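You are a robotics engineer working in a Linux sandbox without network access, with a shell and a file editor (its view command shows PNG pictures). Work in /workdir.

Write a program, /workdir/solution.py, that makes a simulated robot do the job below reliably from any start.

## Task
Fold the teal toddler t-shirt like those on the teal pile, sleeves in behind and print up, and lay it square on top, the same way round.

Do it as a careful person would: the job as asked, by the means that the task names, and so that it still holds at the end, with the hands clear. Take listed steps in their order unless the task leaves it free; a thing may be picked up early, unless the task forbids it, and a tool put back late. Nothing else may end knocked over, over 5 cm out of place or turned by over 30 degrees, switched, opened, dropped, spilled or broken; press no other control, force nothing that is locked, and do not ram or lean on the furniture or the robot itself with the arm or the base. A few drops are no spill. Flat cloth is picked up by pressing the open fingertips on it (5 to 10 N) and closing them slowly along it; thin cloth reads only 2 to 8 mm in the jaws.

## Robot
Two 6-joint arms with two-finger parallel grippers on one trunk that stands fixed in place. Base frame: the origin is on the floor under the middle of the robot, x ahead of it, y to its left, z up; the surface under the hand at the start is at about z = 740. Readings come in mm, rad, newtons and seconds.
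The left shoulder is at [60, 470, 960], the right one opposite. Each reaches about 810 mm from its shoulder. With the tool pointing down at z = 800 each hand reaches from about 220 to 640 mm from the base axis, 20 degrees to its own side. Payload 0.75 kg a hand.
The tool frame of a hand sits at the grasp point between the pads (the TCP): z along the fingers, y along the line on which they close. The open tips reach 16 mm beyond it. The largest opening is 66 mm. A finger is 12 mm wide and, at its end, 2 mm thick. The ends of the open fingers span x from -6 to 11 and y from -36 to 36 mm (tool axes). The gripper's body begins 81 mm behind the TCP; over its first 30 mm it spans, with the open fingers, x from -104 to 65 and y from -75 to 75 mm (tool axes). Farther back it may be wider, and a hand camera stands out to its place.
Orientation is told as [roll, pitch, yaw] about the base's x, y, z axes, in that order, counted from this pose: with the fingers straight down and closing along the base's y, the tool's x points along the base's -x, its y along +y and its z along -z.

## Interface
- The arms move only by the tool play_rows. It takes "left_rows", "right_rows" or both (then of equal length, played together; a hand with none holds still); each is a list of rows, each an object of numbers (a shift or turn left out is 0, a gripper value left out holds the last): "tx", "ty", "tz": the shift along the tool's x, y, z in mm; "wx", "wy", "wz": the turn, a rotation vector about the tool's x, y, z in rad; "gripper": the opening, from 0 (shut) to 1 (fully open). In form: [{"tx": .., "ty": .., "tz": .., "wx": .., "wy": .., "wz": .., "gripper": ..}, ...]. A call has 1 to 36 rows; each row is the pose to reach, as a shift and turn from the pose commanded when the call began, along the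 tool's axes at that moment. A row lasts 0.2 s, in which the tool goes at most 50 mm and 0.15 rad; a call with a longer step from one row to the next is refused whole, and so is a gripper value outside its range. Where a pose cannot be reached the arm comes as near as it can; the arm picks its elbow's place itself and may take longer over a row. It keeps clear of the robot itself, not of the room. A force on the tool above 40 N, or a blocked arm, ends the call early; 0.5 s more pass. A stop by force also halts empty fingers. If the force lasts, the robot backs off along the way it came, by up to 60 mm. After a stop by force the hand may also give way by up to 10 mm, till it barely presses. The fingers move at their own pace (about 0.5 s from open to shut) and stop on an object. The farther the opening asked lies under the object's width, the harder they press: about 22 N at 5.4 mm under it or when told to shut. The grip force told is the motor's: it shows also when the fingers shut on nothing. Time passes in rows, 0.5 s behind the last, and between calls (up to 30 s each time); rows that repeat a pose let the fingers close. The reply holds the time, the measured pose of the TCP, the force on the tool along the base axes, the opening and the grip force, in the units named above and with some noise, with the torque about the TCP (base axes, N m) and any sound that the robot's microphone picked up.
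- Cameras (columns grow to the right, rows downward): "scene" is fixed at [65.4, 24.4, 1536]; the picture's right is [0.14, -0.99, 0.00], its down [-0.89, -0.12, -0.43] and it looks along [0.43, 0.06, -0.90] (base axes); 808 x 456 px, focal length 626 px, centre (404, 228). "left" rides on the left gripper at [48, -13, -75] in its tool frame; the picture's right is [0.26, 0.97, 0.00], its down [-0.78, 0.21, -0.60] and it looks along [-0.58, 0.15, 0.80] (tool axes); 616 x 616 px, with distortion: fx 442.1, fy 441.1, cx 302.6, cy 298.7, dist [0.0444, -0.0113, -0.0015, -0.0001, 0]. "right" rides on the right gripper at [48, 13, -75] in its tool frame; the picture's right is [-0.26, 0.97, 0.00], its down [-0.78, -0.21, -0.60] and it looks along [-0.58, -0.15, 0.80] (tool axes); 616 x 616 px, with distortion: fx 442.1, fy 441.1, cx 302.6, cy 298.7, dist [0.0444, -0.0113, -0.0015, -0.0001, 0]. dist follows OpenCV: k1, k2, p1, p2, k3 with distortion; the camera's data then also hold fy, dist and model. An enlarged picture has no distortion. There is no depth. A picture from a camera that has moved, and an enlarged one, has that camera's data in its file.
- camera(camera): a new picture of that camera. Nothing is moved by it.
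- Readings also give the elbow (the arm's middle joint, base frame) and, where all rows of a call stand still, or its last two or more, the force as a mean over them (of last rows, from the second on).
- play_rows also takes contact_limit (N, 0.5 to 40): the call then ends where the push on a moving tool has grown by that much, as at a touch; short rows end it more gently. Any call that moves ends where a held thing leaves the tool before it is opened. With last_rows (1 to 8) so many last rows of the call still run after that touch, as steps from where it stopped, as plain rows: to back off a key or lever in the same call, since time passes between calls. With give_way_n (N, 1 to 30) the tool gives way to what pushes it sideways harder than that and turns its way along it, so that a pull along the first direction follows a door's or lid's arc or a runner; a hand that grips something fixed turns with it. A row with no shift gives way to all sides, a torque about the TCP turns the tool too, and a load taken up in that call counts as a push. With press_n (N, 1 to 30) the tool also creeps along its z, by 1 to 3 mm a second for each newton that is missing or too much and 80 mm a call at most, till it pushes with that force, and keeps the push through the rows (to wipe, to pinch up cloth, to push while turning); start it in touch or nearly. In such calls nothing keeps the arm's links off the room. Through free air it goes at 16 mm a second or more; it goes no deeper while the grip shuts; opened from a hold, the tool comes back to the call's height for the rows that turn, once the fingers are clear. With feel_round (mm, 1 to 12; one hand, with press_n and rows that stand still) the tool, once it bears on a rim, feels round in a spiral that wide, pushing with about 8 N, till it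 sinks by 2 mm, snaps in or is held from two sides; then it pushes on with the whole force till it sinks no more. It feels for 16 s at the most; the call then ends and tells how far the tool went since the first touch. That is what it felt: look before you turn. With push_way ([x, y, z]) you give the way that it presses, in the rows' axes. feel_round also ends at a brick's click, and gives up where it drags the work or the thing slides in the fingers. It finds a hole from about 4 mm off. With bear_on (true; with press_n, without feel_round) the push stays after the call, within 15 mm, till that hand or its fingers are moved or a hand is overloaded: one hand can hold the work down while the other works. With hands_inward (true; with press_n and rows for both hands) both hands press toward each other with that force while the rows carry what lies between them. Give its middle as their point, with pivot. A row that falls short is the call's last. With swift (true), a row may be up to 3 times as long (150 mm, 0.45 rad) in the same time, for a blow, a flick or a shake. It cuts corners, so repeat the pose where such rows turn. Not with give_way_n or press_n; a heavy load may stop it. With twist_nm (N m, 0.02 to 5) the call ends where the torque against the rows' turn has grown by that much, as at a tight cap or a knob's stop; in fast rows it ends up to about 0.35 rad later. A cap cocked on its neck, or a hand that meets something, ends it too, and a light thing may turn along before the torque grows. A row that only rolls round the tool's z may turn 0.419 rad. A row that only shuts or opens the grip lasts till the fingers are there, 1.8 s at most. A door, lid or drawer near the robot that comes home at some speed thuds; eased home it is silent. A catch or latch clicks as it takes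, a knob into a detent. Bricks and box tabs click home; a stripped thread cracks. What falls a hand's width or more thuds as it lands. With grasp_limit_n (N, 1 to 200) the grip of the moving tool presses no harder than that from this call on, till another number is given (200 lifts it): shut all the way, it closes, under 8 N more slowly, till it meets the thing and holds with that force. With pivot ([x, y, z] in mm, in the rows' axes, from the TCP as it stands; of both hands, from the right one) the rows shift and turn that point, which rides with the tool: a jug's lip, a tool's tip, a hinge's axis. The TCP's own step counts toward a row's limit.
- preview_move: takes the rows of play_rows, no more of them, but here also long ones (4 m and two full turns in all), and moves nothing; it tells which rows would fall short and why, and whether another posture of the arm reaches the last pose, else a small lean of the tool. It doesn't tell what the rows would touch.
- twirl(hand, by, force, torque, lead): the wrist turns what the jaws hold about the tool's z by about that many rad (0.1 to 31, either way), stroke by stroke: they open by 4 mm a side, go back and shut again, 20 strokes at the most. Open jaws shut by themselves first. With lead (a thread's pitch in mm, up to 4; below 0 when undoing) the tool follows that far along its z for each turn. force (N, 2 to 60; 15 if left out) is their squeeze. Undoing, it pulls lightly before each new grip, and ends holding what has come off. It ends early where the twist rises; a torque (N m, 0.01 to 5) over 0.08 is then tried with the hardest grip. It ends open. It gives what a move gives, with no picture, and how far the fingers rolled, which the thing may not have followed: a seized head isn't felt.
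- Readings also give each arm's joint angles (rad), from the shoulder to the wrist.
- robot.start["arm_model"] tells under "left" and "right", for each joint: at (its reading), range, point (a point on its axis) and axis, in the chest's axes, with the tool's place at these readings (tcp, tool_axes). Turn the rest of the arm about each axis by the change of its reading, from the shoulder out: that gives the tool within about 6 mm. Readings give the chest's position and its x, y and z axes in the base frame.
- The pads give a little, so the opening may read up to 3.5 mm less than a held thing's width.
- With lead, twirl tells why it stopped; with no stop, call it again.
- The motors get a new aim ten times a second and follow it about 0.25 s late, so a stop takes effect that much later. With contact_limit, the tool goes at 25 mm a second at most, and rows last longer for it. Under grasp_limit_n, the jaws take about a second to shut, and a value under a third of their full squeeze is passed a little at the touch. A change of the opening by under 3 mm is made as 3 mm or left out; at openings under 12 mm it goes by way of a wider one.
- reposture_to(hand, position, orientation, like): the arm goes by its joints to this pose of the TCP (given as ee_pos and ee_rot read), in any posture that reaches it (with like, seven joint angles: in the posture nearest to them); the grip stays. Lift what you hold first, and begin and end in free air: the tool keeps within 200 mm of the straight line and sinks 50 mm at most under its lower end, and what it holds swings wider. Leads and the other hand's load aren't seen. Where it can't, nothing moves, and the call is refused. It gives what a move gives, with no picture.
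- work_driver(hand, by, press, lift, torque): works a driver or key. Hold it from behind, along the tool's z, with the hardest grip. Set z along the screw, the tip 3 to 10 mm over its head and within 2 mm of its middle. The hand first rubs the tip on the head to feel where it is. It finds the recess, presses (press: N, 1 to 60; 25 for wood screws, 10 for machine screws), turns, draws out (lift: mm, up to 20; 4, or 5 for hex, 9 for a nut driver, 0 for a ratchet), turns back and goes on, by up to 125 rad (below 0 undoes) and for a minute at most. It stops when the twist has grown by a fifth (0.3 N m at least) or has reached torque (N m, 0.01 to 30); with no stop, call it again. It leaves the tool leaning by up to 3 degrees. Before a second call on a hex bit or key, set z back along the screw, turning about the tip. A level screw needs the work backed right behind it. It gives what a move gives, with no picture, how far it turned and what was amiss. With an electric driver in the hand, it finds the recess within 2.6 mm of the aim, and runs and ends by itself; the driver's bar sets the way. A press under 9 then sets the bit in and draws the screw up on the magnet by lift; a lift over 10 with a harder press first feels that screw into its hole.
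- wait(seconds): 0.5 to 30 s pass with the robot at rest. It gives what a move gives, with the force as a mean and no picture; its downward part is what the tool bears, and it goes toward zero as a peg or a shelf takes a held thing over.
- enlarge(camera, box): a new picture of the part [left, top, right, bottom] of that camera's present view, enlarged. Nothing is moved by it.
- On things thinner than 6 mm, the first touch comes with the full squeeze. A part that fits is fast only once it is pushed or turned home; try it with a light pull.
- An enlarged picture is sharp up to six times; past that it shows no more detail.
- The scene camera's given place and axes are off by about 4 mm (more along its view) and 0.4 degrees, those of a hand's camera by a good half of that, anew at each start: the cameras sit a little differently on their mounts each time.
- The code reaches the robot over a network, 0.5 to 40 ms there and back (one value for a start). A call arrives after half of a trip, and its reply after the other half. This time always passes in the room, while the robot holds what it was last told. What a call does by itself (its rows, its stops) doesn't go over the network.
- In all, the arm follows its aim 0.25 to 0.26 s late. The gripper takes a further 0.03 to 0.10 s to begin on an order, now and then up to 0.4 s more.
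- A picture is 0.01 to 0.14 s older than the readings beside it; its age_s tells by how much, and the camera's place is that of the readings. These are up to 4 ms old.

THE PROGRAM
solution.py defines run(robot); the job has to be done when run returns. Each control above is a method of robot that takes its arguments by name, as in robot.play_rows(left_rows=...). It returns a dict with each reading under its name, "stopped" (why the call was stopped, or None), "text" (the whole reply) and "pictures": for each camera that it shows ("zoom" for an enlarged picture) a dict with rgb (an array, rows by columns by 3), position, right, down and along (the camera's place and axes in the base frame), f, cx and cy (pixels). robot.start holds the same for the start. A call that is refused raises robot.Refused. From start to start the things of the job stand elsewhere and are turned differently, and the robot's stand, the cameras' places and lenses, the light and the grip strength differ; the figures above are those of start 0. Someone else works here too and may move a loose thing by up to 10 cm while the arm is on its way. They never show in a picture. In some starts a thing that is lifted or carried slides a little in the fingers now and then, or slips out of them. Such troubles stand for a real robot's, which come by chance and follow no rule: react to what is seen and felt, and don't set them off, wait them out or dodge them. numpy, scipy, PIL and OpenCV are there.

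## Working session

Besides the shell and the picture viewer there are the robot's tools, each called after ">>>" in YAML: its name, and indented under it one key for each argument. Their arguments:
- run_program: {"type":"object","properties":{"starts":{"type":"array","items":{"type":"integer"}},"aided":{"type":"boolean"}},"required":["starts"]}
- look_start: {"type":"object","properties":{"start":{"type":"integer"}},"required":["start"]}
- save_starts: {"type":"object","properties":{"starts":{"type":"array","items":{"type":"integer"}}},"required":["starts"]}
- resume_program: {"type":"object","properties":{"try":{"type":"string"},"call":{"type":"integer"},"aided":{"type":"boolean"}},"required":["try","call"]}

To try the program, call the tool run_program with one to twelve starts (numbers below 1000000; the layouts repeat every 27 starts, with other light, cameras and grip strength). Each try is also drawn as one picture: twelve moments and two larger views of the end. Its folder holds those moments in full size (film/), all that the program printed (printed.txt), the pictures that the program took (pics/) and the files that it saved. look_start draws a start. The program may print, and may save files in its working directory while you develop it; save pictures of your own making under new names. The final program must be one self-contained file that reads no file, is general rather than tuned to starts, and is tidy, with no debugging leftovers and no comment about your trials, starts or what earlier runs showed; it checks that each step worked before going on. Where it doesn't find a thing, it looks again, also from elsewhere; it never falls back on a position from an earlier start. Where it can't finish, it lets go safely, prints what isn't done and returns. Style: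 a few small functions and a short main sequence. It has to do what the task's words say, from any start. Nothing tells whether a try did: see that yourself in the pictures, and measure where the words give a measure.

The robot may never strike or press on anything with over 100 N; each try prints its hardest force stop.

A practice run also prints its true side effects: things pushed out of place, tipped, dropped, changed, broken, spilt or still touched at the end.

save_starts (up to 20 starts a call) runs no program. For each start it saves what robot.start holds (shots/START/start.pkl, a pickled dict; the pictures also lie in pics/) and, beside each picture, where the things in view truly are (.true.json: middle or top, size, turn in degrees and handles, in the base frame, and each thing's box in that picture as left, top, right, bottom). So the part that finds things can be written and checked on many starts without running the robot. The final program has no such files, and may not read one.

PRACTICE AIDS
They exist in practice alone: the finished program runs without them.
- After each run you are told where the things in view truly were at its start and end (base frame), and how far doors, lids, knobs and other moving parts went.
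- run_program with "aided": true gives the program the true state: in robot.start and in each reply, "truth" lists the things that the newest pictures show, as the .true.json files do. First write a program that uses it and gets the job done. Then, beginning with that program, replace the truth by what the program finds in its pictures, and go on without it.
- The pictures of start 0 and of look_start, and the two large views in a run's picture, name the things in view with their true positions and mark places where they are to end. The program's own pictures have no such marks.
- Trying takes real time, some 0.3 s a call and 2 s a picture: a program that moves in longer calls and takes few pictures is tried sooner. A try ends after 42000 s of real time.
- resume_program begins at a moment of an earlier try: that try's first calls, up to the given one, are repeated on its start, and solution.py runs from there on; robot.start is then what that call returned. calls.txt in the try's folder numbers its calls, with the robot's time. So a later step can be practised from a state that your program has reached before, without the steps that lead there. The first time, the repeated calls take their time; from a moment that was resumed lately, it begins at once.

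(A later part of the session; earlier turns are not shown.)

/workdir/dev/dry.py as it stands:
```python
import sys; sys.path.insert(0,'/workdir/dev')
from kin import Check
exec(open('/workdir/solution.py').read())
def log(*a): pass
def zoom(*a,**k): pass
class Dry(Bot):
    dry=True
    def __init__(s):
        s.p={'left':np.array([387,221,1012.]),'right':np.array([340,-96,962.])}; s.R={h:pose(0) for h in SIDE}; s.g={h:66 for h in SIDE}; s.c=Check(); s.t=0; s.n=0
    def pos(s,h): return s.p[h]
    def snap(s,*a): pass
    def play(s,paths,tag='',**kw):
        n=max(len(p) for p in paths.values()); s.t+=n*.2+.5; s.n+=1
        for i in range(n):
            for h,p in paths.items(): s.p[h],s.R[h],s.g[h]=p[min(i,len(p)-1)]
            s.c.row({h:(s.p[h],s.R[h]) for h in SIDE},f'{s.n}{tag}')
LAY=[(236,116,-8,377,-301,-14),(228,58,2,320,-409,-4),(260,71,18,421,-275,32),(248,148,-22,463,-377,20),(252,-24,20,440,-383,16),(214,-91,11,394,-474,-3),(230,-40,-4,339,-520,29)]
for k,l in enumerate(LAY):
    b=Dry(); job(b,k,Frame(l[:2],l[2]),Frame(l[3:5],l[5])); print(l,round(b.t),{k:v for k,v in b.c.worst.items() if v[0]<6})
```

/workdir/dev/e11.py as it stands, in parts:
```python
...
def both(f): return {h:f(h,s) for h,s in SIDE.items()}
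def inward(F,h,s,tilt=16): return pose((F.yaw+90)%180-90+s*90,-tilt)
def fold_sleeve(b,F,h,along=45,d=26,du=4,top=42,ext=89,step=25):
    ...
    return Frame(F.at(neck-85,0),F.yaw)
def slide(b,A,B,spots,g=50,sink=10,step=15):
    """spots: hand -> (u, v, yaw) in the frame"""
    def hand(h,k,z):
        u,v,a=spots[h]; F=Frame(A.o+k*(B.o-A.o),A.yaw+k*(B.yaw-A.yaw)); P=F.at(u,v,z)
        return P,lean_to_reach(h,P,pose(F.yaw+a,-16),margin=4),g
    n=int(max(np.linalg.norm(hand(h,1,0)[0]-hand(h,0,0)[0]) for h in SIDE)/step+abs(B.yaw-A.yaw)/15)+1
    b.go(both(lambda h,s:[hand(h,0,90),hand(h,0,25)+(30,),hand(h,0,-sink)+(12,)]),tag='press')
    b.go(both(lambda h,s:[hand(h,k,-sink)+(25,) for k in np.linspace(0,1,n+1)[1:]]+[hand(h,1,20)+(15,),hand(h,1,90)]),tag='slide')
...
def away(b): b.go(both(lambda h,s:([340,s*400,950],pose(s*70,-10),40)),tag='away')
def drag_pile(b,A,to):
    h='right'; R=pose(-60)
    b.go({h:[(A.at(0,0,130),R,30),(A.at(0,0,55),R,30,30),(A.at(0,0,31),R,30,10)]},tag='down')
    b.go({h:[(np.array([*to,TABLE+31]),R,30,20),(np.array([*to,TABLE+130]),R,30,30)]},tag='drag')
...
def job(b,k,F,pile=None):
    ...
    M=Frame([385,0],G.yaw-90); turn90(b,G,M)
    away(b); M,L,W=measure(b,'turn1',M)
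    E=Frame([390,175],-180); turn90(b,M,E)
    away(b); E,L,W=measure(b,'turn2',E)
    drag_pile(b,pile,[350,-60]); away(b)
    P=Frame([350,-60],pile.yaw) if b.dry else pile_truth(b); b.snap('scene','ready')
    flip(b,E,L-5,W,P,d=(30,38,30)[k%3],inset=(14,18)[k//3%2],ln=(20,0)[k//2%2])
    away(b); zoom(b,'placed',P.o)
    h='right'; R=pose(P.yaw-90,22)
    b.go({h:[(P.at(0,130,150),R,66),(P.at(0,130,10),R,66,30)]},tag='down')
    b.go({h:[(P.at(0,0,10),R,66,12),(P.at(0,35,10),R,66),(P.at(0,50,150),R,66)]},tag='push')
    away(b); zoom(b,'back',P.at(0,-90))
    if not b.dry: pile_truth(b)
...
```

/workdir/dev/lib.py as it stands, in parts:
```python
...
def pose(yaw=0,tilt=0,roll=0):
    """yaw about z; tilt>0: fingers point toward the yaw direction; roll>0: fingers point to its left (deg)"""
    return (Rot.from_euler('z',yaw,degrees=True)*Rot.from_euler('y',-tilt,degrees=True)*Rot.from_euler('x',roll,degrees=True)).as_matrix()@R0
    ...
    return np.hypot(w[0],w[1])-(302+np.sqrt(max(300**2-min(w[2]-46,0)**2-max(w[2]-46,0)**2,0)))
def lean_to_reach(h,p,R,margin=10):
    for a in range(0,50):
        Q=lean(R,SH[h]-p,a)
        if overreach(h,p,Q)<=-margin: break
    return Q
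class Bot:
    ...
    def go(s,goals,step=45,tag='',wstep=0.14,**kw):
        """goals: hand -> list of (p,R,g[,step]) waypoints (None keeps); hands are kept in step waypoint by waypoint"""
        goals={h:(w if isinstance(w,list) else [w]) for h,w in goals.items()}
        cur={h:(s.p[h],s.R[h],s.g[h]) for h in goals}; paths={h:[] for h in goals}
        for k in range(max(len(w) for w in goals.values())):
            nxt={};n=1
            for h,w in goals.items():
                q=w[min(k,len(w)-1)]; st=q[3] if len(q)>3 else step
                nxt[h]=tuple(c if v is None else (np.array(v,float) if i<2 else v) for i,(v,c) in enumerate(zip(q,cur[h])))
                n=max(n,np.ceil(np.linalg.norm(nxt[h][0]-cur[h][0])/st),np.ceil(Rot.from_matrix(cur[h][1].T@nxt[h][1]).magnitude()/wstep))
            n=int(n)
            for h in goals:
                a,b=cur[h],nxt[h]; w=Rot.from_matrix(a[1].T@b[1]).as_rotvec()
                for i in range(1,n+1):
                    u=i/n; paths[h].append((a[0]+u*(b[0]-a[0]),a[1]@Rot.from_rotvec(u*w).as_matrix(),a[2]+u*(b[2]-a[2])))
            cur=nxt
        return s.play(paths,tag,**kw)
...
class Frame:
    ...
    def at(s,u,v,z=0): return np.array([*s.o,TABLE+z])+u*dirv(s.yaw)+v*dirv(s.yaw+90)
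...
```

```bash
cd /workdir; python3 - <<'E'
s=open('dev/lib.py').read()
s=s.replace("""def lean_to_reach(h,p,R,margin=10):
    for a in range(0,50):""","""def lean_to_reach(h,p,R,margin=10):
    for a in np.arange(0,50,.5):""")
s=s.replace("""                nxt[h]=tuple(c if v is None else (np.array(v,float) if i<2 else v) for i,(v,c) in enumerate(zip(q,cur[h])))
""","""                p,R,g=(c if v is None else (np.array(v,float) if i<2 else v) for i,(v,c) in enumerate(zip(q,cur[h])))
                nxt[h]=p,lean_to_reach(h,p,R,5),g
""")
open('dev/lib.py','w').write(s)
s=open('dev/e11.py').read()
s=s.replace("def inward(F,h,s,tilt=16): return pose((F.yaw+90)%180-90+s*90,-tilt)","def inward(F,h,s,tilt=16): return pose(np.clip((F.yaw+90)%180-90+s*90,-105,105),-tilt)")
s=s.replace("def slide(b,A,B,spots,g=50,sink=10,step=15):","def slide(b,A,B,spots,g=50,sink=10,step=15,tilt=19):").replace("pose(F.yaw+a,-16),margin=4","pose(F.yaw+a,-tilt),margin=4").replace("r=62","r=64")
a=s.index("    h='right'; R=pose(P.yaw-90,22)"); c=s.index("    away(b); zoom(b,'back'")
s=s[:a]+"""    if k%2:
        h='left'; R=pose(np.clip(P.yaw+90,0,110),-25)
        b.go({h:[(P.at(0,135,150),R,66),(P.at(0,135,10),R,66,30)]},tag='down')
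        b.go({h:[(P.at(0,0,10),R,66,12),(P.at(0,35,10),R,66),(P.at(0,50,150),R,66)]},tag='push')
    else: drag_pile(b,P,P.at(0,-90)[:2])
"""+s[c:]
open('dev/e11.py','w').write(s)
E
cat dev/lib.py dev/lib2.py dev/e11.py > solution.py; python3 dev/dry.py
```

```text
(236, 116, -8, 377, -301, -14) 116 {'left q2': (2.8, '24slide'), 'left plate': (1.8, '18press'), 'right q2': (2.3, '27slide'), 'right roll': (5.0, '27slide'), 'right plate': (1.8, '18press'), 'hands': (4.4, '23press')}
(228, 58, 2, 320, -409, -4) 112 {'left q2': (2.8, '22slide'), 'left plate': (1.8, '16press'), 'right q2': (2.3, '25slide'), 'right roll': (5.0, '25slide'), 'right plate': (1.8, '16press'), 'hands': (4.4, '21press')}
(260, 71, 18, 421, -275, 32) 119 {'left q2': (2.8, '24slide'), 'left roll': (2.9, '36carry'), 'left plate': (1.8, '18press'), 'right q2': (2.3, '27slide'), 'right roll': (5.0, '27slide'), 'right plate': (1.8, '18press'), 'hands': (4.4, '23press')}
(248, 148, -22, 463, -377, 20) 119 {'left q2': (2.8, '24slide'), 'left roll': (4.9, '36carry'), 'left plate': (1.8, '18press'), 'right q2': (2.3, '27slide'), 'right roll': (5.0, '27slide'), 'right plate': (1.8, '18press'), 'hands': (4.4, '23press')}
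(252, -24, 20, 440, -383, 16) 116 {'left q2': (2.8, '24slide'), 'left roll': (5.6, '36carry'), 'left plate': (1.8, '18press'), 'right q2': (2.3, '27slide'), 'right roll': (5.0, '27slide'), 'right plate': (1.8, '18press'), 'hands': (4.4, '23press')}
(214, -91, 11, 394, -474, -3) 114 {'left q2': (2.8, '22slide'), 'left plate': (1.8, '16press'), 'right q2': (2.3, '25slide'), 'right roll': (5.0, '25slide'), 'right plate': (1.8, '16press'), 'hands': (4.4, '21press')}
(230, -40, -4, 339, -520, 29) 112 {'left q2': (2.8, '22slide'), 'left roll': (3.4, '34carry'), 'left plate': (1.8, '16press'), 'right q2': (2.3, '25slide'), 'right roll': (5.0, '25slide'), 'right plate': (1.8, '16press'), 'hands': (4.4, '21press')}
```

>>> run_program:
  starts: [13,40,67,94,28,31,27,34,36,37,38,39]
  aided: true

```text
start 13: the program ran to its end; ended at 105 s after 55 calls; force stops 0; side effects: pressed pile was pushed out of place; pressed pile was pushed out of place; picture: runs/018_start13/film.png
truly, at the start (base frame, mm): teal toddler t-shirt middle [460.0, 15.0, 742.0], its own corners (two of the hem, then the upper outer ends) [[256.0, -137.0, 742.0], [254.0, 164.0, 742.0], [559.0, 246.0, 743.0], [562.0, -214.0, 743.0]], the middle of its top edge [640.0, 16.0, 742.0], 100% lying open; folded teal t-shirt middle [333.0, -415.0, 770.0], turned -75.0 degrees; folded teal t-shirt middle [336.0, -405.0, 750.0], turned -77.0 degrees
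truly, at the end (base frame, mm): teal toddler t-shirt middle [321.0, 14.0, 759.0], its own corners (two of the hem, then the upper outer ends) [[397.0, -81.0, 794.0], [228.0, -44.0, 758.0], [305.0, 106.0, 757.0], [352.0, 56.0, 749.0]], the middle of its top edge [292.0, 124.0, 742.0], 29% lying open; folded teal t-shirt middle [343.0, -238.0, 750.0], turned -83.0 degrees; folded teal t-shirt middle [336.0, -162.0, 772.0], turned -86.0 degrees

start 40: the program ran to its end; ended at 122 s after 55 calls; force stops 0; side effects: pressed pile was pushed out of place; picture: runs/018_start40/film.png
truly, at the start (base frame, mm): teal toddler t-shirt middle [460.0, 15.0, 742.0], its own corners (two of the hem, then the upper outer ends) [[256.0, -137.0, 742.0], [254.0, 164.0, 742.0], [559.0, 246.0, 743.0], [562.0, -214.0, 743.0]], the middle of its top edge [640.0, 16.0, 742.0], 100% lying open; folded teal t-shirt middle [333.0, -415.0, 770.0], turned -75.0 degrees; folded teal t-shirt middle [336.0, -405.0, 750.0], turned -77.0 degrees
truly, at the end (base frame, mm): teal toddler t-shirt middle [344.0, -95.0, 774.0], its own corners (two of the hem, then the upper outer ends) [[445.0, -112.0, 801.0], [429.0, -233.0, 797.0], [344.0, -37.0, 751.0], [281.0, -43.0, 752.0]], the middle of its top edge [304.0, 33.0, 742.0], 42% lying open; folded teal t-shirt middle [356.0, -177.0, 770.0], turned -85.0 degrees

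start 67: the program ran to its end; ended at 115 s after 55 calls; force stops 0; side effects: pressed pile was pushed out of place; picture: runs/018_start67/film.png
truly, at the start (base frame, mm): teal toddler t-shirt middle [460.0, 15.0, 742.0], its own corners (two of the hem, then the upper outer ends) [[256.0, -137.0, 742.0], [254.0, 164.0, 742.0], [559.0, 246.0, 743.0], [563.0, -214.0, 743.0]], the middle of its top edge [640.0, 17.0, 742.0], 100% lying open; folded teal t-shirt middle [333.0, -415.0, 770.0], turned -75.0 degrees
truly, at the end (base frame, mm): teal toddler t-shirt middle [329.0, -62.0, 783.0], its own corners (two of the hem, then the upper outer ends) [[419.0, -93.0, 802.0], [412.0, -202.0, 761.0], [339.0, 12.0, 778.0], [273.0, 10.0, 781.0]], the middle of its top edge [300.0, 70.0, 742.0], 39% lying open; folded teal t-shirt middle [345.0, -90.0, 770.0], turned -90.0 degrees; folded teal t-shirt middle [352.0, -83.0, 750.0], turned -93.0 degrees

start 94: the program ran to its end; ended at 114 s after 55 calls; force stops 0; side effects: pressed pile was pushed out of place; picture: runs/018_start94/film.png
truly, at the start (base frame, mm): teal toddler t-shirt middle [460.0, 15.0, 742.0], its own corners (two of the hem, then the upper outer ends) [[256.0, -137.0, 742.0], [254.0, 164.0, 742.0], [559.0, 246.0, 743.0], [562.0, -214.0, 743.0]], the middle of its top edge [640.0, 16.0, 742.0], 100% lying open; folded teal t-shirt middle [333.0, -415.0, 770.0], turned -75.0 degrees; folded teal t-shirt middle [336.0, -405.0, 750.0], turned -77.0 degrees
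truly, at the end (base frame, mm): teal toddler t-shirt middle [337.0, -107.0, 776.0], its own corners (two of the hem, then the upper outer ends) [[436.0, -141.0, 799.0], [426.0, -257.0, 787.0], [339.0, -47.0, 747.0], [279.0, -47.0, 751.0]], the middle of its top edge [299.0, 19.0, 742.0], 43% lying open; folded teal t-shirt middle [346.0, -177.0, 770.0], turned -90.0 degrees

start 28: the program ran to its end; ended at 45 s after 23 calls; force stops 0; side effects: pressed tee is still touched; picture: runs/018_start28/film.png
truly, at the start (base frame, mm): teal toddler t-shirt middle [433.0, 64.0, 742.0], its own corners (two of the hem, then the upper outer ends) [[233.0, -93.0, 742.0], [223.0, 208.0, 743.0], [526.0, 298.0, 743.0], [542.0, -162.0, 743.0]], the middle of its top edge [613.0, 70.0, 742.0], 100% lying open; folded teal t-shirt middle [320.0, -409.0, 770.0], turned -94.0 degrees; folded teal t-shirt middle [325.0, -404.0, 750.0], turned -96.0 degrees
truly, at the end (base frame, mm): teal toddler t-shirt middle [451.0, 10.0, 747.0], its own corners (two of the hem, then the upper outer ends) [[254.0, -66.0, 747.0], [246.0, 91.0, 750.0], [540.0, -11.0, 755.0], [557.0, 43.0, 751.0]], the middle of its top edge [627.0, 11.0, 742.0], 58% lying open; folded teal t-shirt middle [325.0, -404.0, 750.0], turned -96.0 degrees; folded teal t-shirt middle [320.0, -409.0, 770.0], turned -94.0 degrees

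start 31: the program ran to its end; ended at 39 s after 23 calls; force stops 0; side effects: pressed tee is still touched; picture: runs/018_start31/film.png
truly, at the start (base frame, mm): teal toddler t-shirt middle [442.0, 28.0, 742.0], its own corners (two of the hem, then the upper outer ends) [[244.0, -132.0, 742.0], [230.0, 169.0, 743.0], [532.0, 263.0, 743.0], [554.0, -197.0, 743.0]], the middle of its top edge [622.0, 37.0, 742.0], 100% lying open; folded teal t-shirt middle [357.0, -430.0, 770.0], turned -92.0 degrees; folded teal t-shirt middle [363.0, -425.0, 750.0], turned -95.0 degrees
truly, at the end (base frame, mm): teal toddler t-shirt middle [446.0, 23.0, 747.0], its own corners (two of the hem, then the upper outer ends) [[256.0, -74.0, 746.0], [242.0, 96.0, 755.0], [499.0, 61.0, 749.0], [527.0, 66.0, 777.0]], the middle of its top edge [624.0, 30.0, 742.0], 59% lying open; folded teal t-shirt middle [363.0, -425.0, 750.0], turned -95.0 degrees; folded teal t-shirt middle [357.0, -430.0, 770.0], turned -92.0 degrees

start 27: the program ran to its end; ended at 47 s after 25 calls; force stops 0; side effects: pressed pile was pushed out of place; pressed tee is still touched; picture: runs/018_start27/film.png
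truly, at the start (base frame, mm): teal toddler t-shirt middle [439.0, 89.0, 742.0], its own corners (two of the hem, then the upper outer ends) [[215.0, -33.0, 742.0], [256.0, 265.0, 743.0], [570.0, 303.0, 743.0], [508.0, -153.0, 743.0]], the middle of its top edge [617.0, 64.0, 742.0], 100% lying open; folded teal t-shirt middle [377.0, -301.0, 770.0], turned -104.0 degrees; folded teal t-shirt middle [381.0, -298.0, 750.0], turned -107.0 degrees
truly, at the end (base frame, mm): teal toddler t-shirt middle [456.0, 10.0, 746.0], its own corners (two of the hem, then the upper outer ends) [[254.0, -60.0, 747.0], [258.0, 94.0, 749.0], [546.0, 7.0, 760.0], [560.0, 35.0, 766.0]], the middle of its top edge [632.0, -1.0, 742.0], 61% lying open; folded teal t-shirt middle [381.0, -383.0, 750.0], turned -105.0 degrees; folded teal t-shirt middle [376.0, -388.0, 770.0], turned -102.0 degrees

start 34: the program ran to its end; ended at 50 s after 25 calls; force stops 0; side effects: pressed pile was pushed out of place; pressed tee is still touched; picture: runs/018_start34/film.png
truly, at the start (base frame, mm): teal toddler t-shirt middle [454.0, 135.0, 742.0], its own corners (two of the hem, then the upper outer ends) [[307.0, -72.0, 742.0], [213.0, 214.0, 743.0], [479.0, 385.0, 743.0], [622.0, -53.0, 743.0]], the middle of its top edge [626.0, 191.0, 742.0], 100% lying open; folded teal t-shirt middle [421.0, -275.0, 770.0], turned -58.0 degrees; folded teal t-shirt middle [422.0, -269.0, 750.0], turned -61.0 degrees
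truly, at the end (base frame, mm): teal toddler t-shirt middle [454.0, 11.0, 747.0], its own corners (two of the hem, then the upper outer ends) [[256.0, -58.0, 746.0], [253.0, 94.0, 747.0], [550.0, -27.0, 752.0], [550.0, 55.0, 762.0]], the middle of its top edge [630.0, 3.0, 742.0], 57% lying open; folded teal t-shirt middle [423.0, -382.0, 750.0], turned -60.0 degrees; folded teal t-shirt middle [422.0, -389.0, 770.0], turned -58.0 degrees

start 36: the program ran to its end; ended at 50 s after 25 calls; force stops 0; side effects: none; picture: runs/018_start36/film.png
truly, at the start (base frame, mm): teal toddler t-shirt middle [438.0, 72.0, 742.0], its own corners (two of the hem, then the upper outer ends) [[192.0, 8.0, 742.0], [303.0, 288.0, 742.0], [617.0, 249.0, 743.0], [448.0, -179.0, 743.0]], the middle of its top edge [606.0, 6.0, 742.0], 100% lying open; folded teal t-shirt middle [463.0, -377.0, 770.0], turned -70.0 degrees; folded teal t-shirt middle [466.0, -366.0, 750.0], turned -73.0 degrees
truly, at the end (base frame, mm): teal toddler t-shirt middle [451.0, -14.0, 745.0], its own corners (two of the hem, then the upper outer ends) [[248.0, -135.0, 742.0], [262.0, 100.0, 747.0], [544.0, -24.0, 770.0], [502.0, -194.0, 741.0]], the middle of its top edge [625.0, -10.0, 742.0], 75% lying open; folded teal t-shirt middle [463.0, -376.0, 750.0], turned -72.0 degrees; folded teal t-shirt middle [460.0, -392.0, 770.0], turned -69.0 degrees

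start 37: the program ran to its end; ended at 46 s after 25 calls; force stops 0; side effects: pressed tee is still touched; picture: runs/018_start37/film.png
truly, at the start (base frame, mm): teal toddler t-shirt middle [444.0, 47.0, 742.0], its own corners (two of the hem, then the upper outer ends) [[303.0, -165.0, 742.0], [201.0, 118.0, 742.0], [461.0, 298.0, 743.0], [618.0, -135.0, 743.0]], the middle of its top edge [614.0, 108.0, 742.0], 100% lying open; folded teal t-shirt middle [440.0, -383.0, 770.0], turned -74.0 degrees; folded teal t-shirt middle [443.0, -372.0, 750.0], turned -76.0 degrees
truly, at the end (base frame, mm): teal toddler t-shirt middle [446.0, 35.0, 745.0], its own corners (two of the hem, then the upper outer ends) [[256.0, -76.0, 746.0], [240.0, 139.0, 742.0], [523.0, 236.0, 742.0], [534.0, 81.0, 757.0]], the middle of its top edge [623.0, 24.0, 742.0], 75% lying open; folded teal t-shirt middle [441.0, -384.0, 750.0], turned -76.0 degrees; folded teal t-shirt middle [438.0, -395.0, 770.0], turned -73.0 degrees

start 38: the program ran to its end; ended at 46 s after 25 calls; force stops 0; side effects: pressed tee is still touched; picture: runs/018_start38/film.png
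truly, at the start (base frame, mm): teal toddler t-shirt middle [437.0, 115.0, 742.0], its own corners (two of the hem, then the upper outer ends) [[239.0, -45.0, 742.0], [225.0, 256.0, 742.0], [527.0, 350.0, 743.0], [549.0, -110.0, 743.0]], the middle of its top edge [617.0, 124.0, 742.0], 100% lying open
truly, at the end (base frame, mm): teal toddler t-shirt middle [449.0, 9.0, 747.0], its own corners (two of the hem, then the upper outer ends) [[253.0, -73.0, 746.0], [246.0, 98.0, 754.0], [533.0, -22.0, 754.0], [554.0, 45.0, 760.0]], the middle of its top edge [624.0, 16.0, 742.0], 58% lying open; folded teal t-shirt middle [449.0, -388.0, 750.0], turned -99.0 degrees; folded teal t-shirt middle [444.0, -392.0, 770.0], turned -96.0 degrees

start 39: the program ran to its end; ended at 43 s after 23 calls; force stops 0; side effects: pressed tee is still touched; picture: runs/018_start39/film.png
truly, at the start (base frame, mm): teal toddler t-shirt middle [415.0, -52.0, 742.0], its own corners (two of the hem, then the upper outer ends) [[242.0, -239.0, 742.0], [185.0, 57.0, 742.0], [470.0, 193.0, 743.0], [558.0, -259.0, 743.0]], the middle of its top edge [591.0, -18.0, 742.0], 100% lying open; folded teal t-shirt middle [394.0, -474.0, 770.0], turned -93.0 degrees; folded teal t-shirt middle [399.0, -470.0, 750.0], turned -95.0 degrees
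truly, at the end (base frame, mm): teal toddler t-shirt middle [452.0, -4.0, 747.0], its own corners (two of the hem, then the upper outer ends) [[249.0, -75.0, 747.0], [254.0, 65.0, 746.0], [546.0, -42.0, 756.0], [542.0, 42.0, 758.0]], the middle of its top edge [629.0, -2.0, 742.0], 54% lying open; folded teal t-shirt middle [399.0, -470.0, 750.0], turned -95.0 degrees; folded teal t-shirt middle [394.0, -474.0, 770.0], turned -93.0 degrees
```

```bash
cd /workdir; for s in 28 31 27 34 36 37 38 39; do echo $s; grep -E "^(SHORT|centred|strip)" runs/018_start$s/log.txt | sed -E 's/rerr=.*gf=[0-9.]+//' | cut -c1-260 | head -3; done; grep -E "^(pinch|box|neck|strip|pile)" runs/018_start40/log.txt | cut -c1-170; python3 dev/grid.py 018 13,40,67,94 half,turn1,turn2,hang,there,placed 6 330 200
```

```text
28
centred [249.5   5.5] 0.986452366411421
strip 113.48646399839498 -80.55469935107473
SHORT press t=45.2 left cmd=[245. 107. 728.] err=[ 7.  -2.1 30.7]   left hand out of reach, approached as far as the arm can: row 1 (row 1: the arm would meet the robot's body; short by 8.0 mm and 0.0 rad) | right hand out of reach, approached as far as the ar
31
centred [249.5   3.5] 2.3637302150193307
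strip 99.5149909022962 -110.07732484357194
SHORT press t=39.3 left cmd=[241.  99. 728.] err=[ 6.6  0.  29.5]   left hand out of reach, approached as far as the arm can: row 1 (row 1: the arm would meet the robot's body; short by 6.0 mm and 0.0 rad)
27
centred [253.   10.5] -0.6802609308685348
strip 105.75473655520368 -90.11765911980322
SHORT press t=47.0 left cmd=[254.  97. 728.] err=[ 6.3  1.4 14.4]   right hand out of reach, approached as far as the arm can: row 2 (row 2: the arm would meet the robot's body; short by 4.0 mm and 0.0 rad)
34
centred [251.   11.5] -0.5291016567331308
strip 108.58976467676821 -74.48116891489725
SHORT press t=49.8 left cmd=[250. 100. 728.] err=[ 9.8  1.1 21.2]   right hand out of reach, approached as far as the arm can: row 1 (row 1: the arm would meet the robot's body; short by 3.0 mm and 0.0 rad)
36
centred [256.  14.] -3.1024266821706923
strip 77.24468129576981 -140.36902205403288
SHORT press t=50.0 left cmd=[248.  64. 728.] err=[ 5.6  7.1 26. ]   left hand out of reach, approached as far as the arm can: row 1 (row 1: the arm would meet the robot's body; short by 6.0 mm and 0.0 rad) | right hand out of reach, approached as far as the ar
37
centred [248.5  -5.5] 5.180447507447878
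strip 144.94569922820722 -79.66995786007587
SHORT press t=45.6 left cmd=[232. 124. 728.] err=[ 8.7 -6.6 31.8]   left hand out of reach, approached as far as the arm can: row 1 (row 1: the arm would meet the robot's body; short by 8.0 mm and 0.0 rad)
38
centred [249.    5.5] 2.0672656351306054
strip 104.26982172296643 -98.85078829721643
SHORT press t=45.9 left cmd=[242.  95. 728.] err=[ 5.4  2.9 28.6]   left hand out of reach, approached as far as the arm can: row 1 (row 1: the arm would meet the robot's body; short by 8.0 mm and 0.0 rad) | right hand out of reach, approached as far as the ar
39
centred [249.   -3.5] -0.5305013166738104
strip 76.44698200737722 -97.69155275893543
SHORT press t=43.1 left cmd=[249.  65. 728.] err=[ 8.2 -2.1 24.2]   right hand out of reach, approached as far as the arm can: row 1 (row 1: the arm would meet the robot's body; short by 7.0 mm and 0.0 rad)
pile [([333.0, -415.0, 770.0], 15.0), ([336.0, -405.0, 750.0], 13.0)]
pinch t=6.4 left cmd=[524. 206. 728.] err=[ 5.2 -2.3 14. ] rerr=[-1.1 -0.8  0.1] F=[-14.4, 9.9, 11.6] gap=2.7 gf=25.4  
pinch t=23.2 right cmd=[ 529. -171.  728.] err=[ 4.9  1.8 12.5] rerr=[ 1.  -1.  -0.2] F=[-14.2, -10.3, 9.4] gap=3.5 gf=23.3  
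strip 94.35395256858841 -89.75814066470937
pinch t=41.0 left cmd=[277.  94. 728.] err=[  1.6 -10.2  16.7] rerr=[-1.9 -1.1 -0. ] F=[-8.3, 7.4, 16.4] gap=3.5 gf=26.8  
pinch t=41.0 right cmd=[278. -63. 728.] err=[-0.4  7.5 13.1] rerr=[ 1.4 -0.9  0.3] F=[-8.4, -7.1, 12.2] gap=7.3 gf=2.9  
neck [284.93045659  -9.37508628]
box [454.  11.] 4.2 L 182 W 185
box [389.  11.] -85.2 L 182 W 183
box [389. 182.] -178.8 L 188 W 182
pile [([346.0, -78.0, 770.0], 2.0), ([352.0, -73.0, 750.0], 0.0)]
pinch t=89.7 left cmd=[332. 261. 728.] err=[  6.4 -10.5  18.3] rerr=[-2.2 -1.9 -0.2] F=[-14.9, 6.2, 28.4] gap=5.1 gf=21.1  
pinch t=89.7 right cmd=[338. 106. 728.] err=[-2.4  7.9 14.6] rerr=[ 1.  -0.5  0.5] F=[-12.6, -18.7, 9.2] gap=6.5 gf=6.1  
pile [([356.0, -177.0, 770.0], 5.0), ([362.0, -169.0, 750.0], 3.0)]
```

View /workdir/m.png

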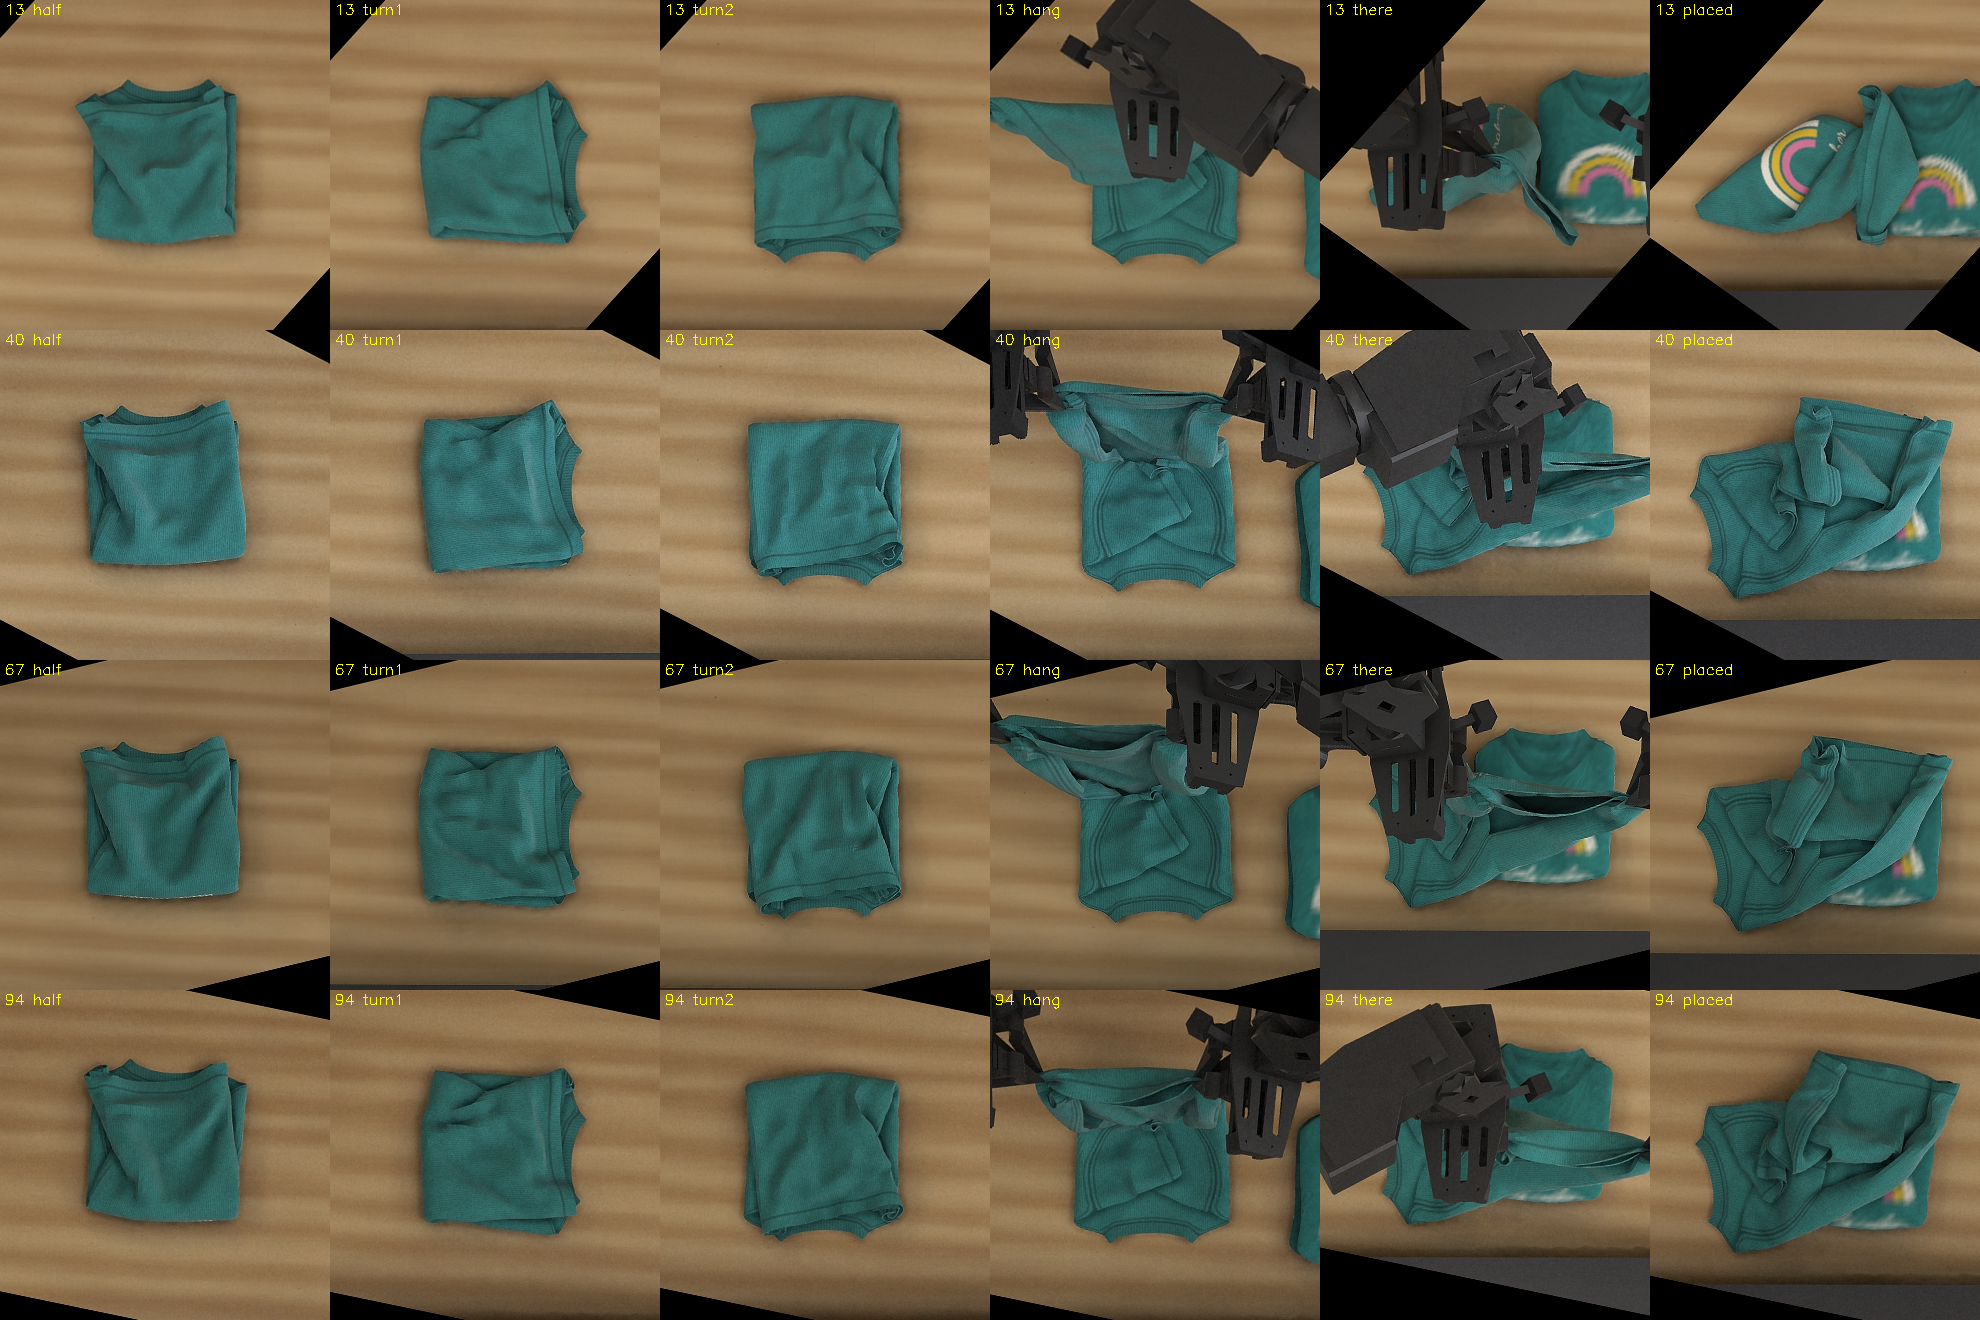

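```bash
cd /workdir; python3 dev/grid.py 018 28,31,27,34,36,37,38,39 centred,leftend,rightend 6 330 270 450 0
```

```text
(no output)
```

View /workdir/m.png

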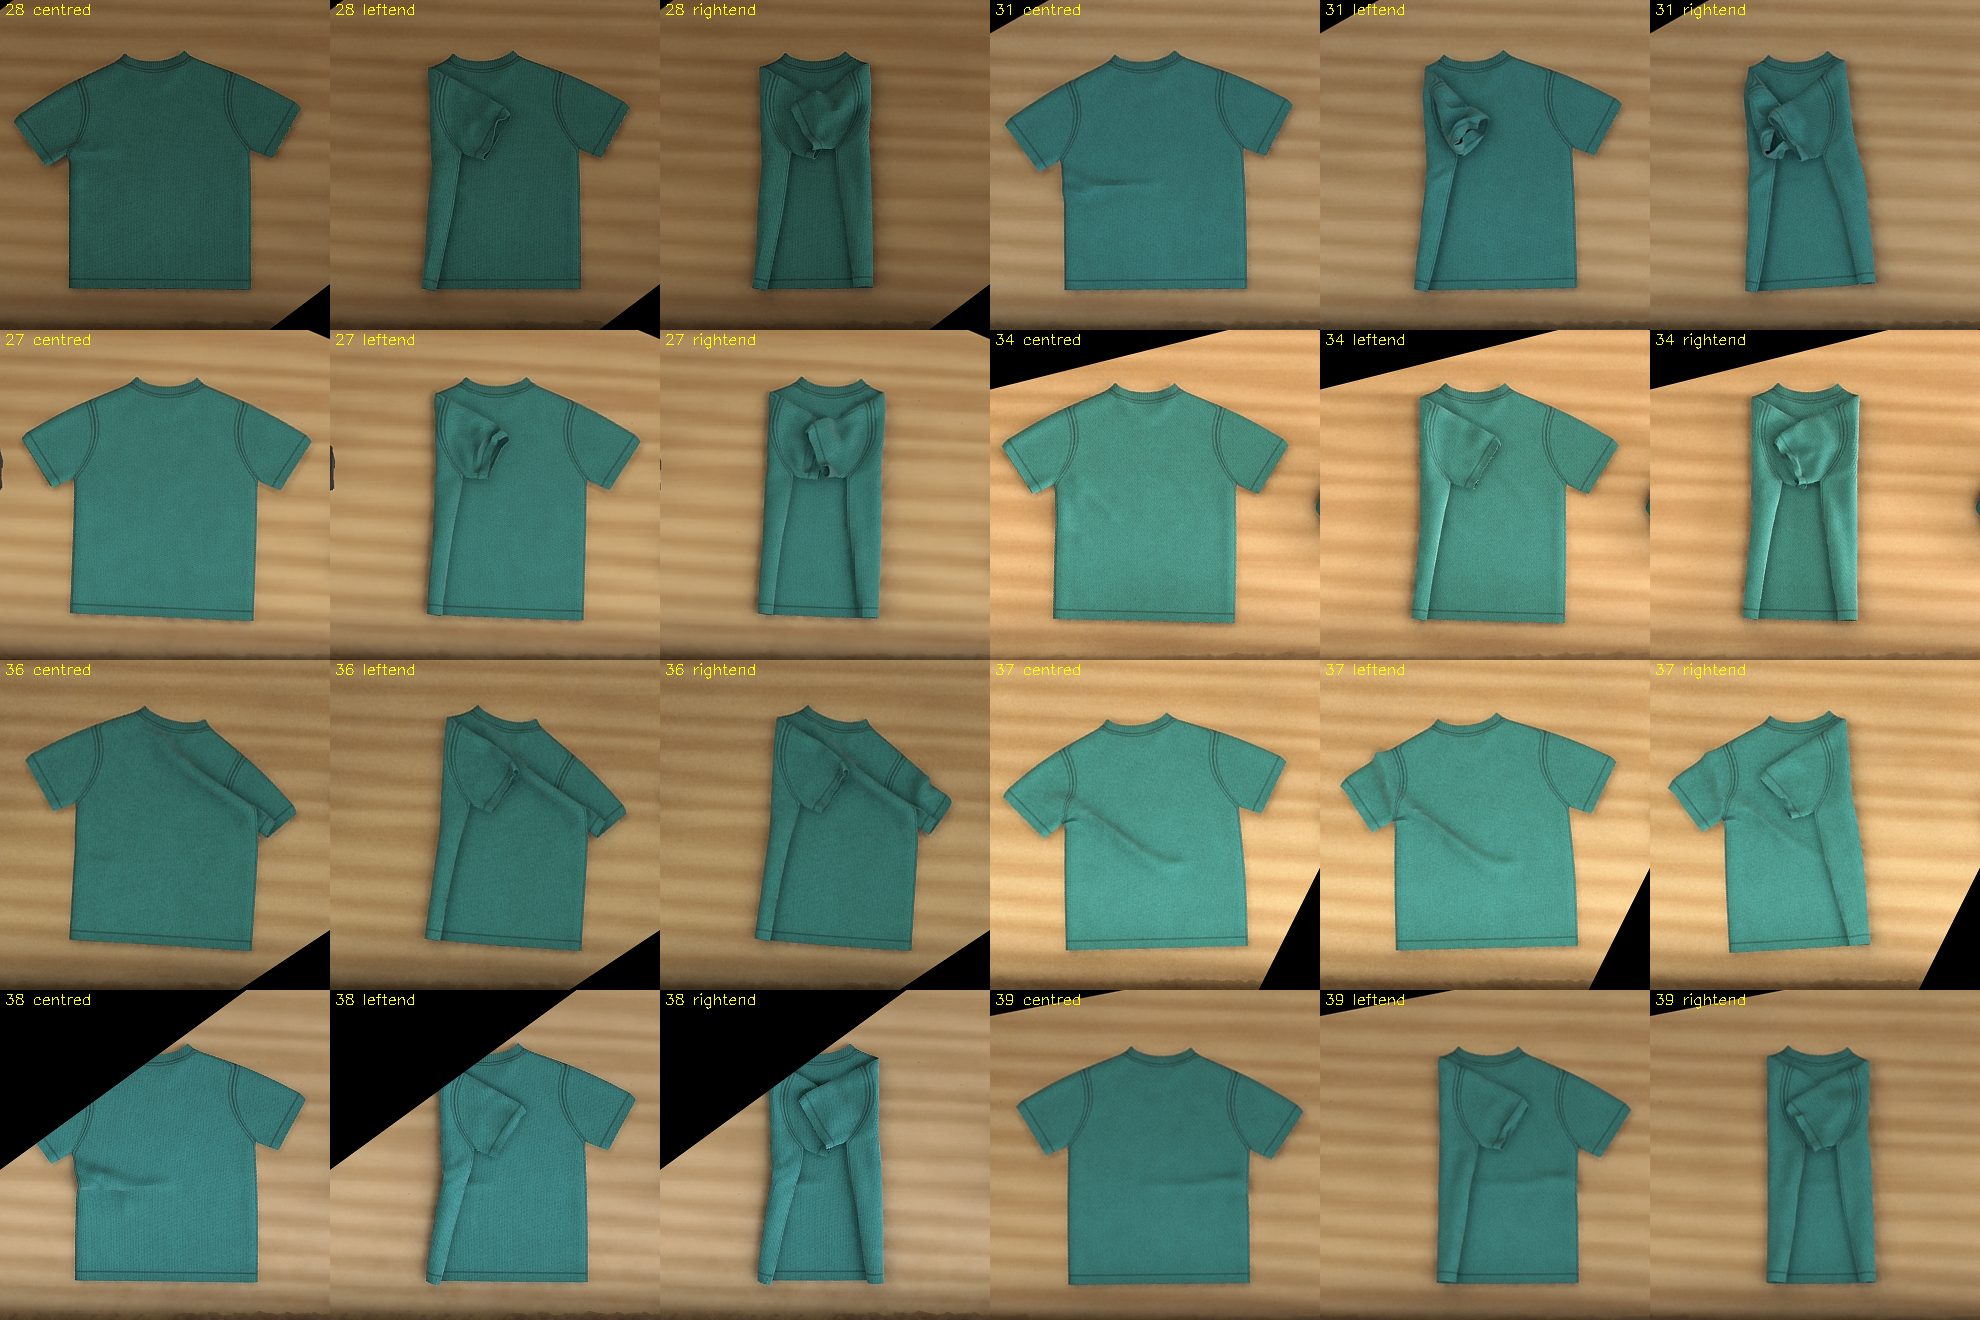

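```bash
cd /workdir; for s in 13 40 67 94; do echo $s; grep -E "^(pile|down|drag|push)" runs/018_start$s/log.txt | sed -E 's/rerr=[^F]*//' | cut -c1-150; done; grep -E "^(above|press)" runs/018_start13/log.txt | tail -4 | cut -c1-150;  python3 dev/grid.py 018 27,34,36,39 pile 4 400
```

```text
13
pile [([333.0, -415.0, 770.0], 15.0), ([336.0, -405.0, 750.0], 13.0)]
down t=67.6 right cmd=[ 333. -415.  771.] err=[5.3 3.2 5.9] F=[1.7, -0.9, 10.6] gap=30.3 gf=0.4  
drag t=72.5 right cmd=[350. -60. 870.] err=[ -0.7  -5.9 -16.7] F=[0.2, 0.4, -7.1] gap=30.1 gf=0.1  
pile [([345.0, -86.0, 770.0], -2.0), ([346.0, -163.0, 750.0], 2.0)]
down t=100.7 right cmd=[345. -86. 771.] err=[4.2 3.5 9. ] F=[1.2, 0.8, 7.3] gap=29.2 gf=0.1  
drag t=103.0 right cmd=[ 342. -176.  870.] err=[ -4.2   0.2 -10.9] F=[-1.1, 1.6, -6.6] gap=29.1 gf=0.2  
pile [([336.0, -162.0, 772.0], 4.0), ([343.0, -238.0, 750.0], 7.0)]
40
pile [([333.0, -415.0, 770.0], 15.0), ([336.0, -405.0, 750.0], 13.0)]
down t=76.5 right cmd=[ 333. -415.  771.] err=[4.2 3.4 6.4] F=[1.5, -0.3, 8.6] gap=30.2 gf=0.1  
drag t=81.4 right cmd=[350. -60. 870.] err=[ -2.1  -4.3 -18.4] F=[0.1, -0.3, -6.8] gap=30.2 gf=0.0  
pile [([346.0, -78.0, 770.0], 2.0), ([352.0, -73.0, 750.0], 0.0)]
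down t=115.0 left cmd=[341.  57. 750.] err=[ 4.  -3.2 10.3] F=[2.4, -1.7, 5.1] gap=65.9 gf=0.1  
push t=118.9 left cmd=[344. -28. 890.] err=[ -4.4   2.9 -20. ] F=[-0.7, 0.7, -6.5] gap=65.9 gf=0.1  
pile [([356.0, -177.0, 770.0], 5.0), ([362.0, -169.0, 750.0], 3.0)]
67
pile [([333.0, -415.0, 770.0], 15.0), ([337.0, -405.0, 750.0], 13.0)]
down t=72.5 right cmd=[ 333. -415.  771.] err=[2.8 3.6 5.1] F=[1.3, -0.1, 9.9] gap=30.4 gf=0.7  
drag t=77.5 right cmd=[350. -60. 870.] err=[ -2.1  -2.4 -17.1] F=[-0.3, 0.5, -6.6] gap=30.0 gf=0.1  
pile [([347.0, -76.0, 770.0], -1.0), ([353.0, -72.0, 750.0], -3.0)]
down t=111.0 right cmd=[347. -76. 771.] err=[ 3.5  4.1 13. ] F=[1.0, -1.2, 10.9] gap=29.7 gf=0.9  
drag t=113.3 right cmd=[ 345. -166.  870.] err=[ -4.9  -2.3 -12.6] F=[-0.5, 0.6, -6.8] gap=29.7 gf=0.0  
pile [([345.0, -90.0, 770.0], 0.0), ([352.0, -83.0, 750.0], -3.0)]
94
pile [([333.0, -415.0, 770.0], 15.0), ([336.0, -405.0, 750.0], 13.0)]
down t=73.1 right cmd=[ 333. -415.  771.] err=[4.2 3.7 5.9] F=[1.9, -0.5, 9.0] gap=30.0 gf=0.5  
drag t=78.0 right cmd=[350. -60. 870.] err=[ -2.1  -3.9 -17. ] F=[-0.5, -0.5, -6.6] gap=30.0 gf=0.1  
pile [([346.0, -77.0, 770.0], -4.0), ([352.0, -73.0, 750.0], -6.0)]
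down t=106.8 left cmd=[355.  58. 750.] err=[ 3.6 -2.3  8.2] F=[1.5, -1.3, 4.5] gap=65.7 gf=0.0  
push t=110.7 left cmd=[349. -27. 890.] err=[ -3.9   2.9 -20.7] F=[-0.1, 0.3, -6.7] gap=65.7 gf=0.1  
pile [([346.0, -177.0, 770.0], 0.0), ([352.0, -171.0, 750.0], -2.0)]
above t=78.0 left cmd=[301. 243. 754.] err=[ 7.4 -2.7  8.4] rerr=[-0.5 -1.  -0.1] F=[3.0, -1.6, 6.0] gap=40.6 gf=0.1  
above t=78.0 right cmd=[303.  98. 754.] err=[0.3 0.8 4.9] rerr=[-0.5 -0.5  0. ] F=[-7.5, -17.7, 3.9] gap=42.2 gf=0.0  
press t=79.1 left cmd=[294. 245. 728.] err=[15.1 -8.4 17.4] rerr=[-1.6 -2.5 -0. ] F=[-1.2, 4.2, 23.1] gap=40.5 gf=0.0  
press t=79.1 right cmd=[302.  97. 728.] err=[ 3.2  6.6 16.4] rerr=[ 0.8 -1.2  0.2] F=[-3.4, -6.2, 11.8] gap=42.0 gf=0.2  
```

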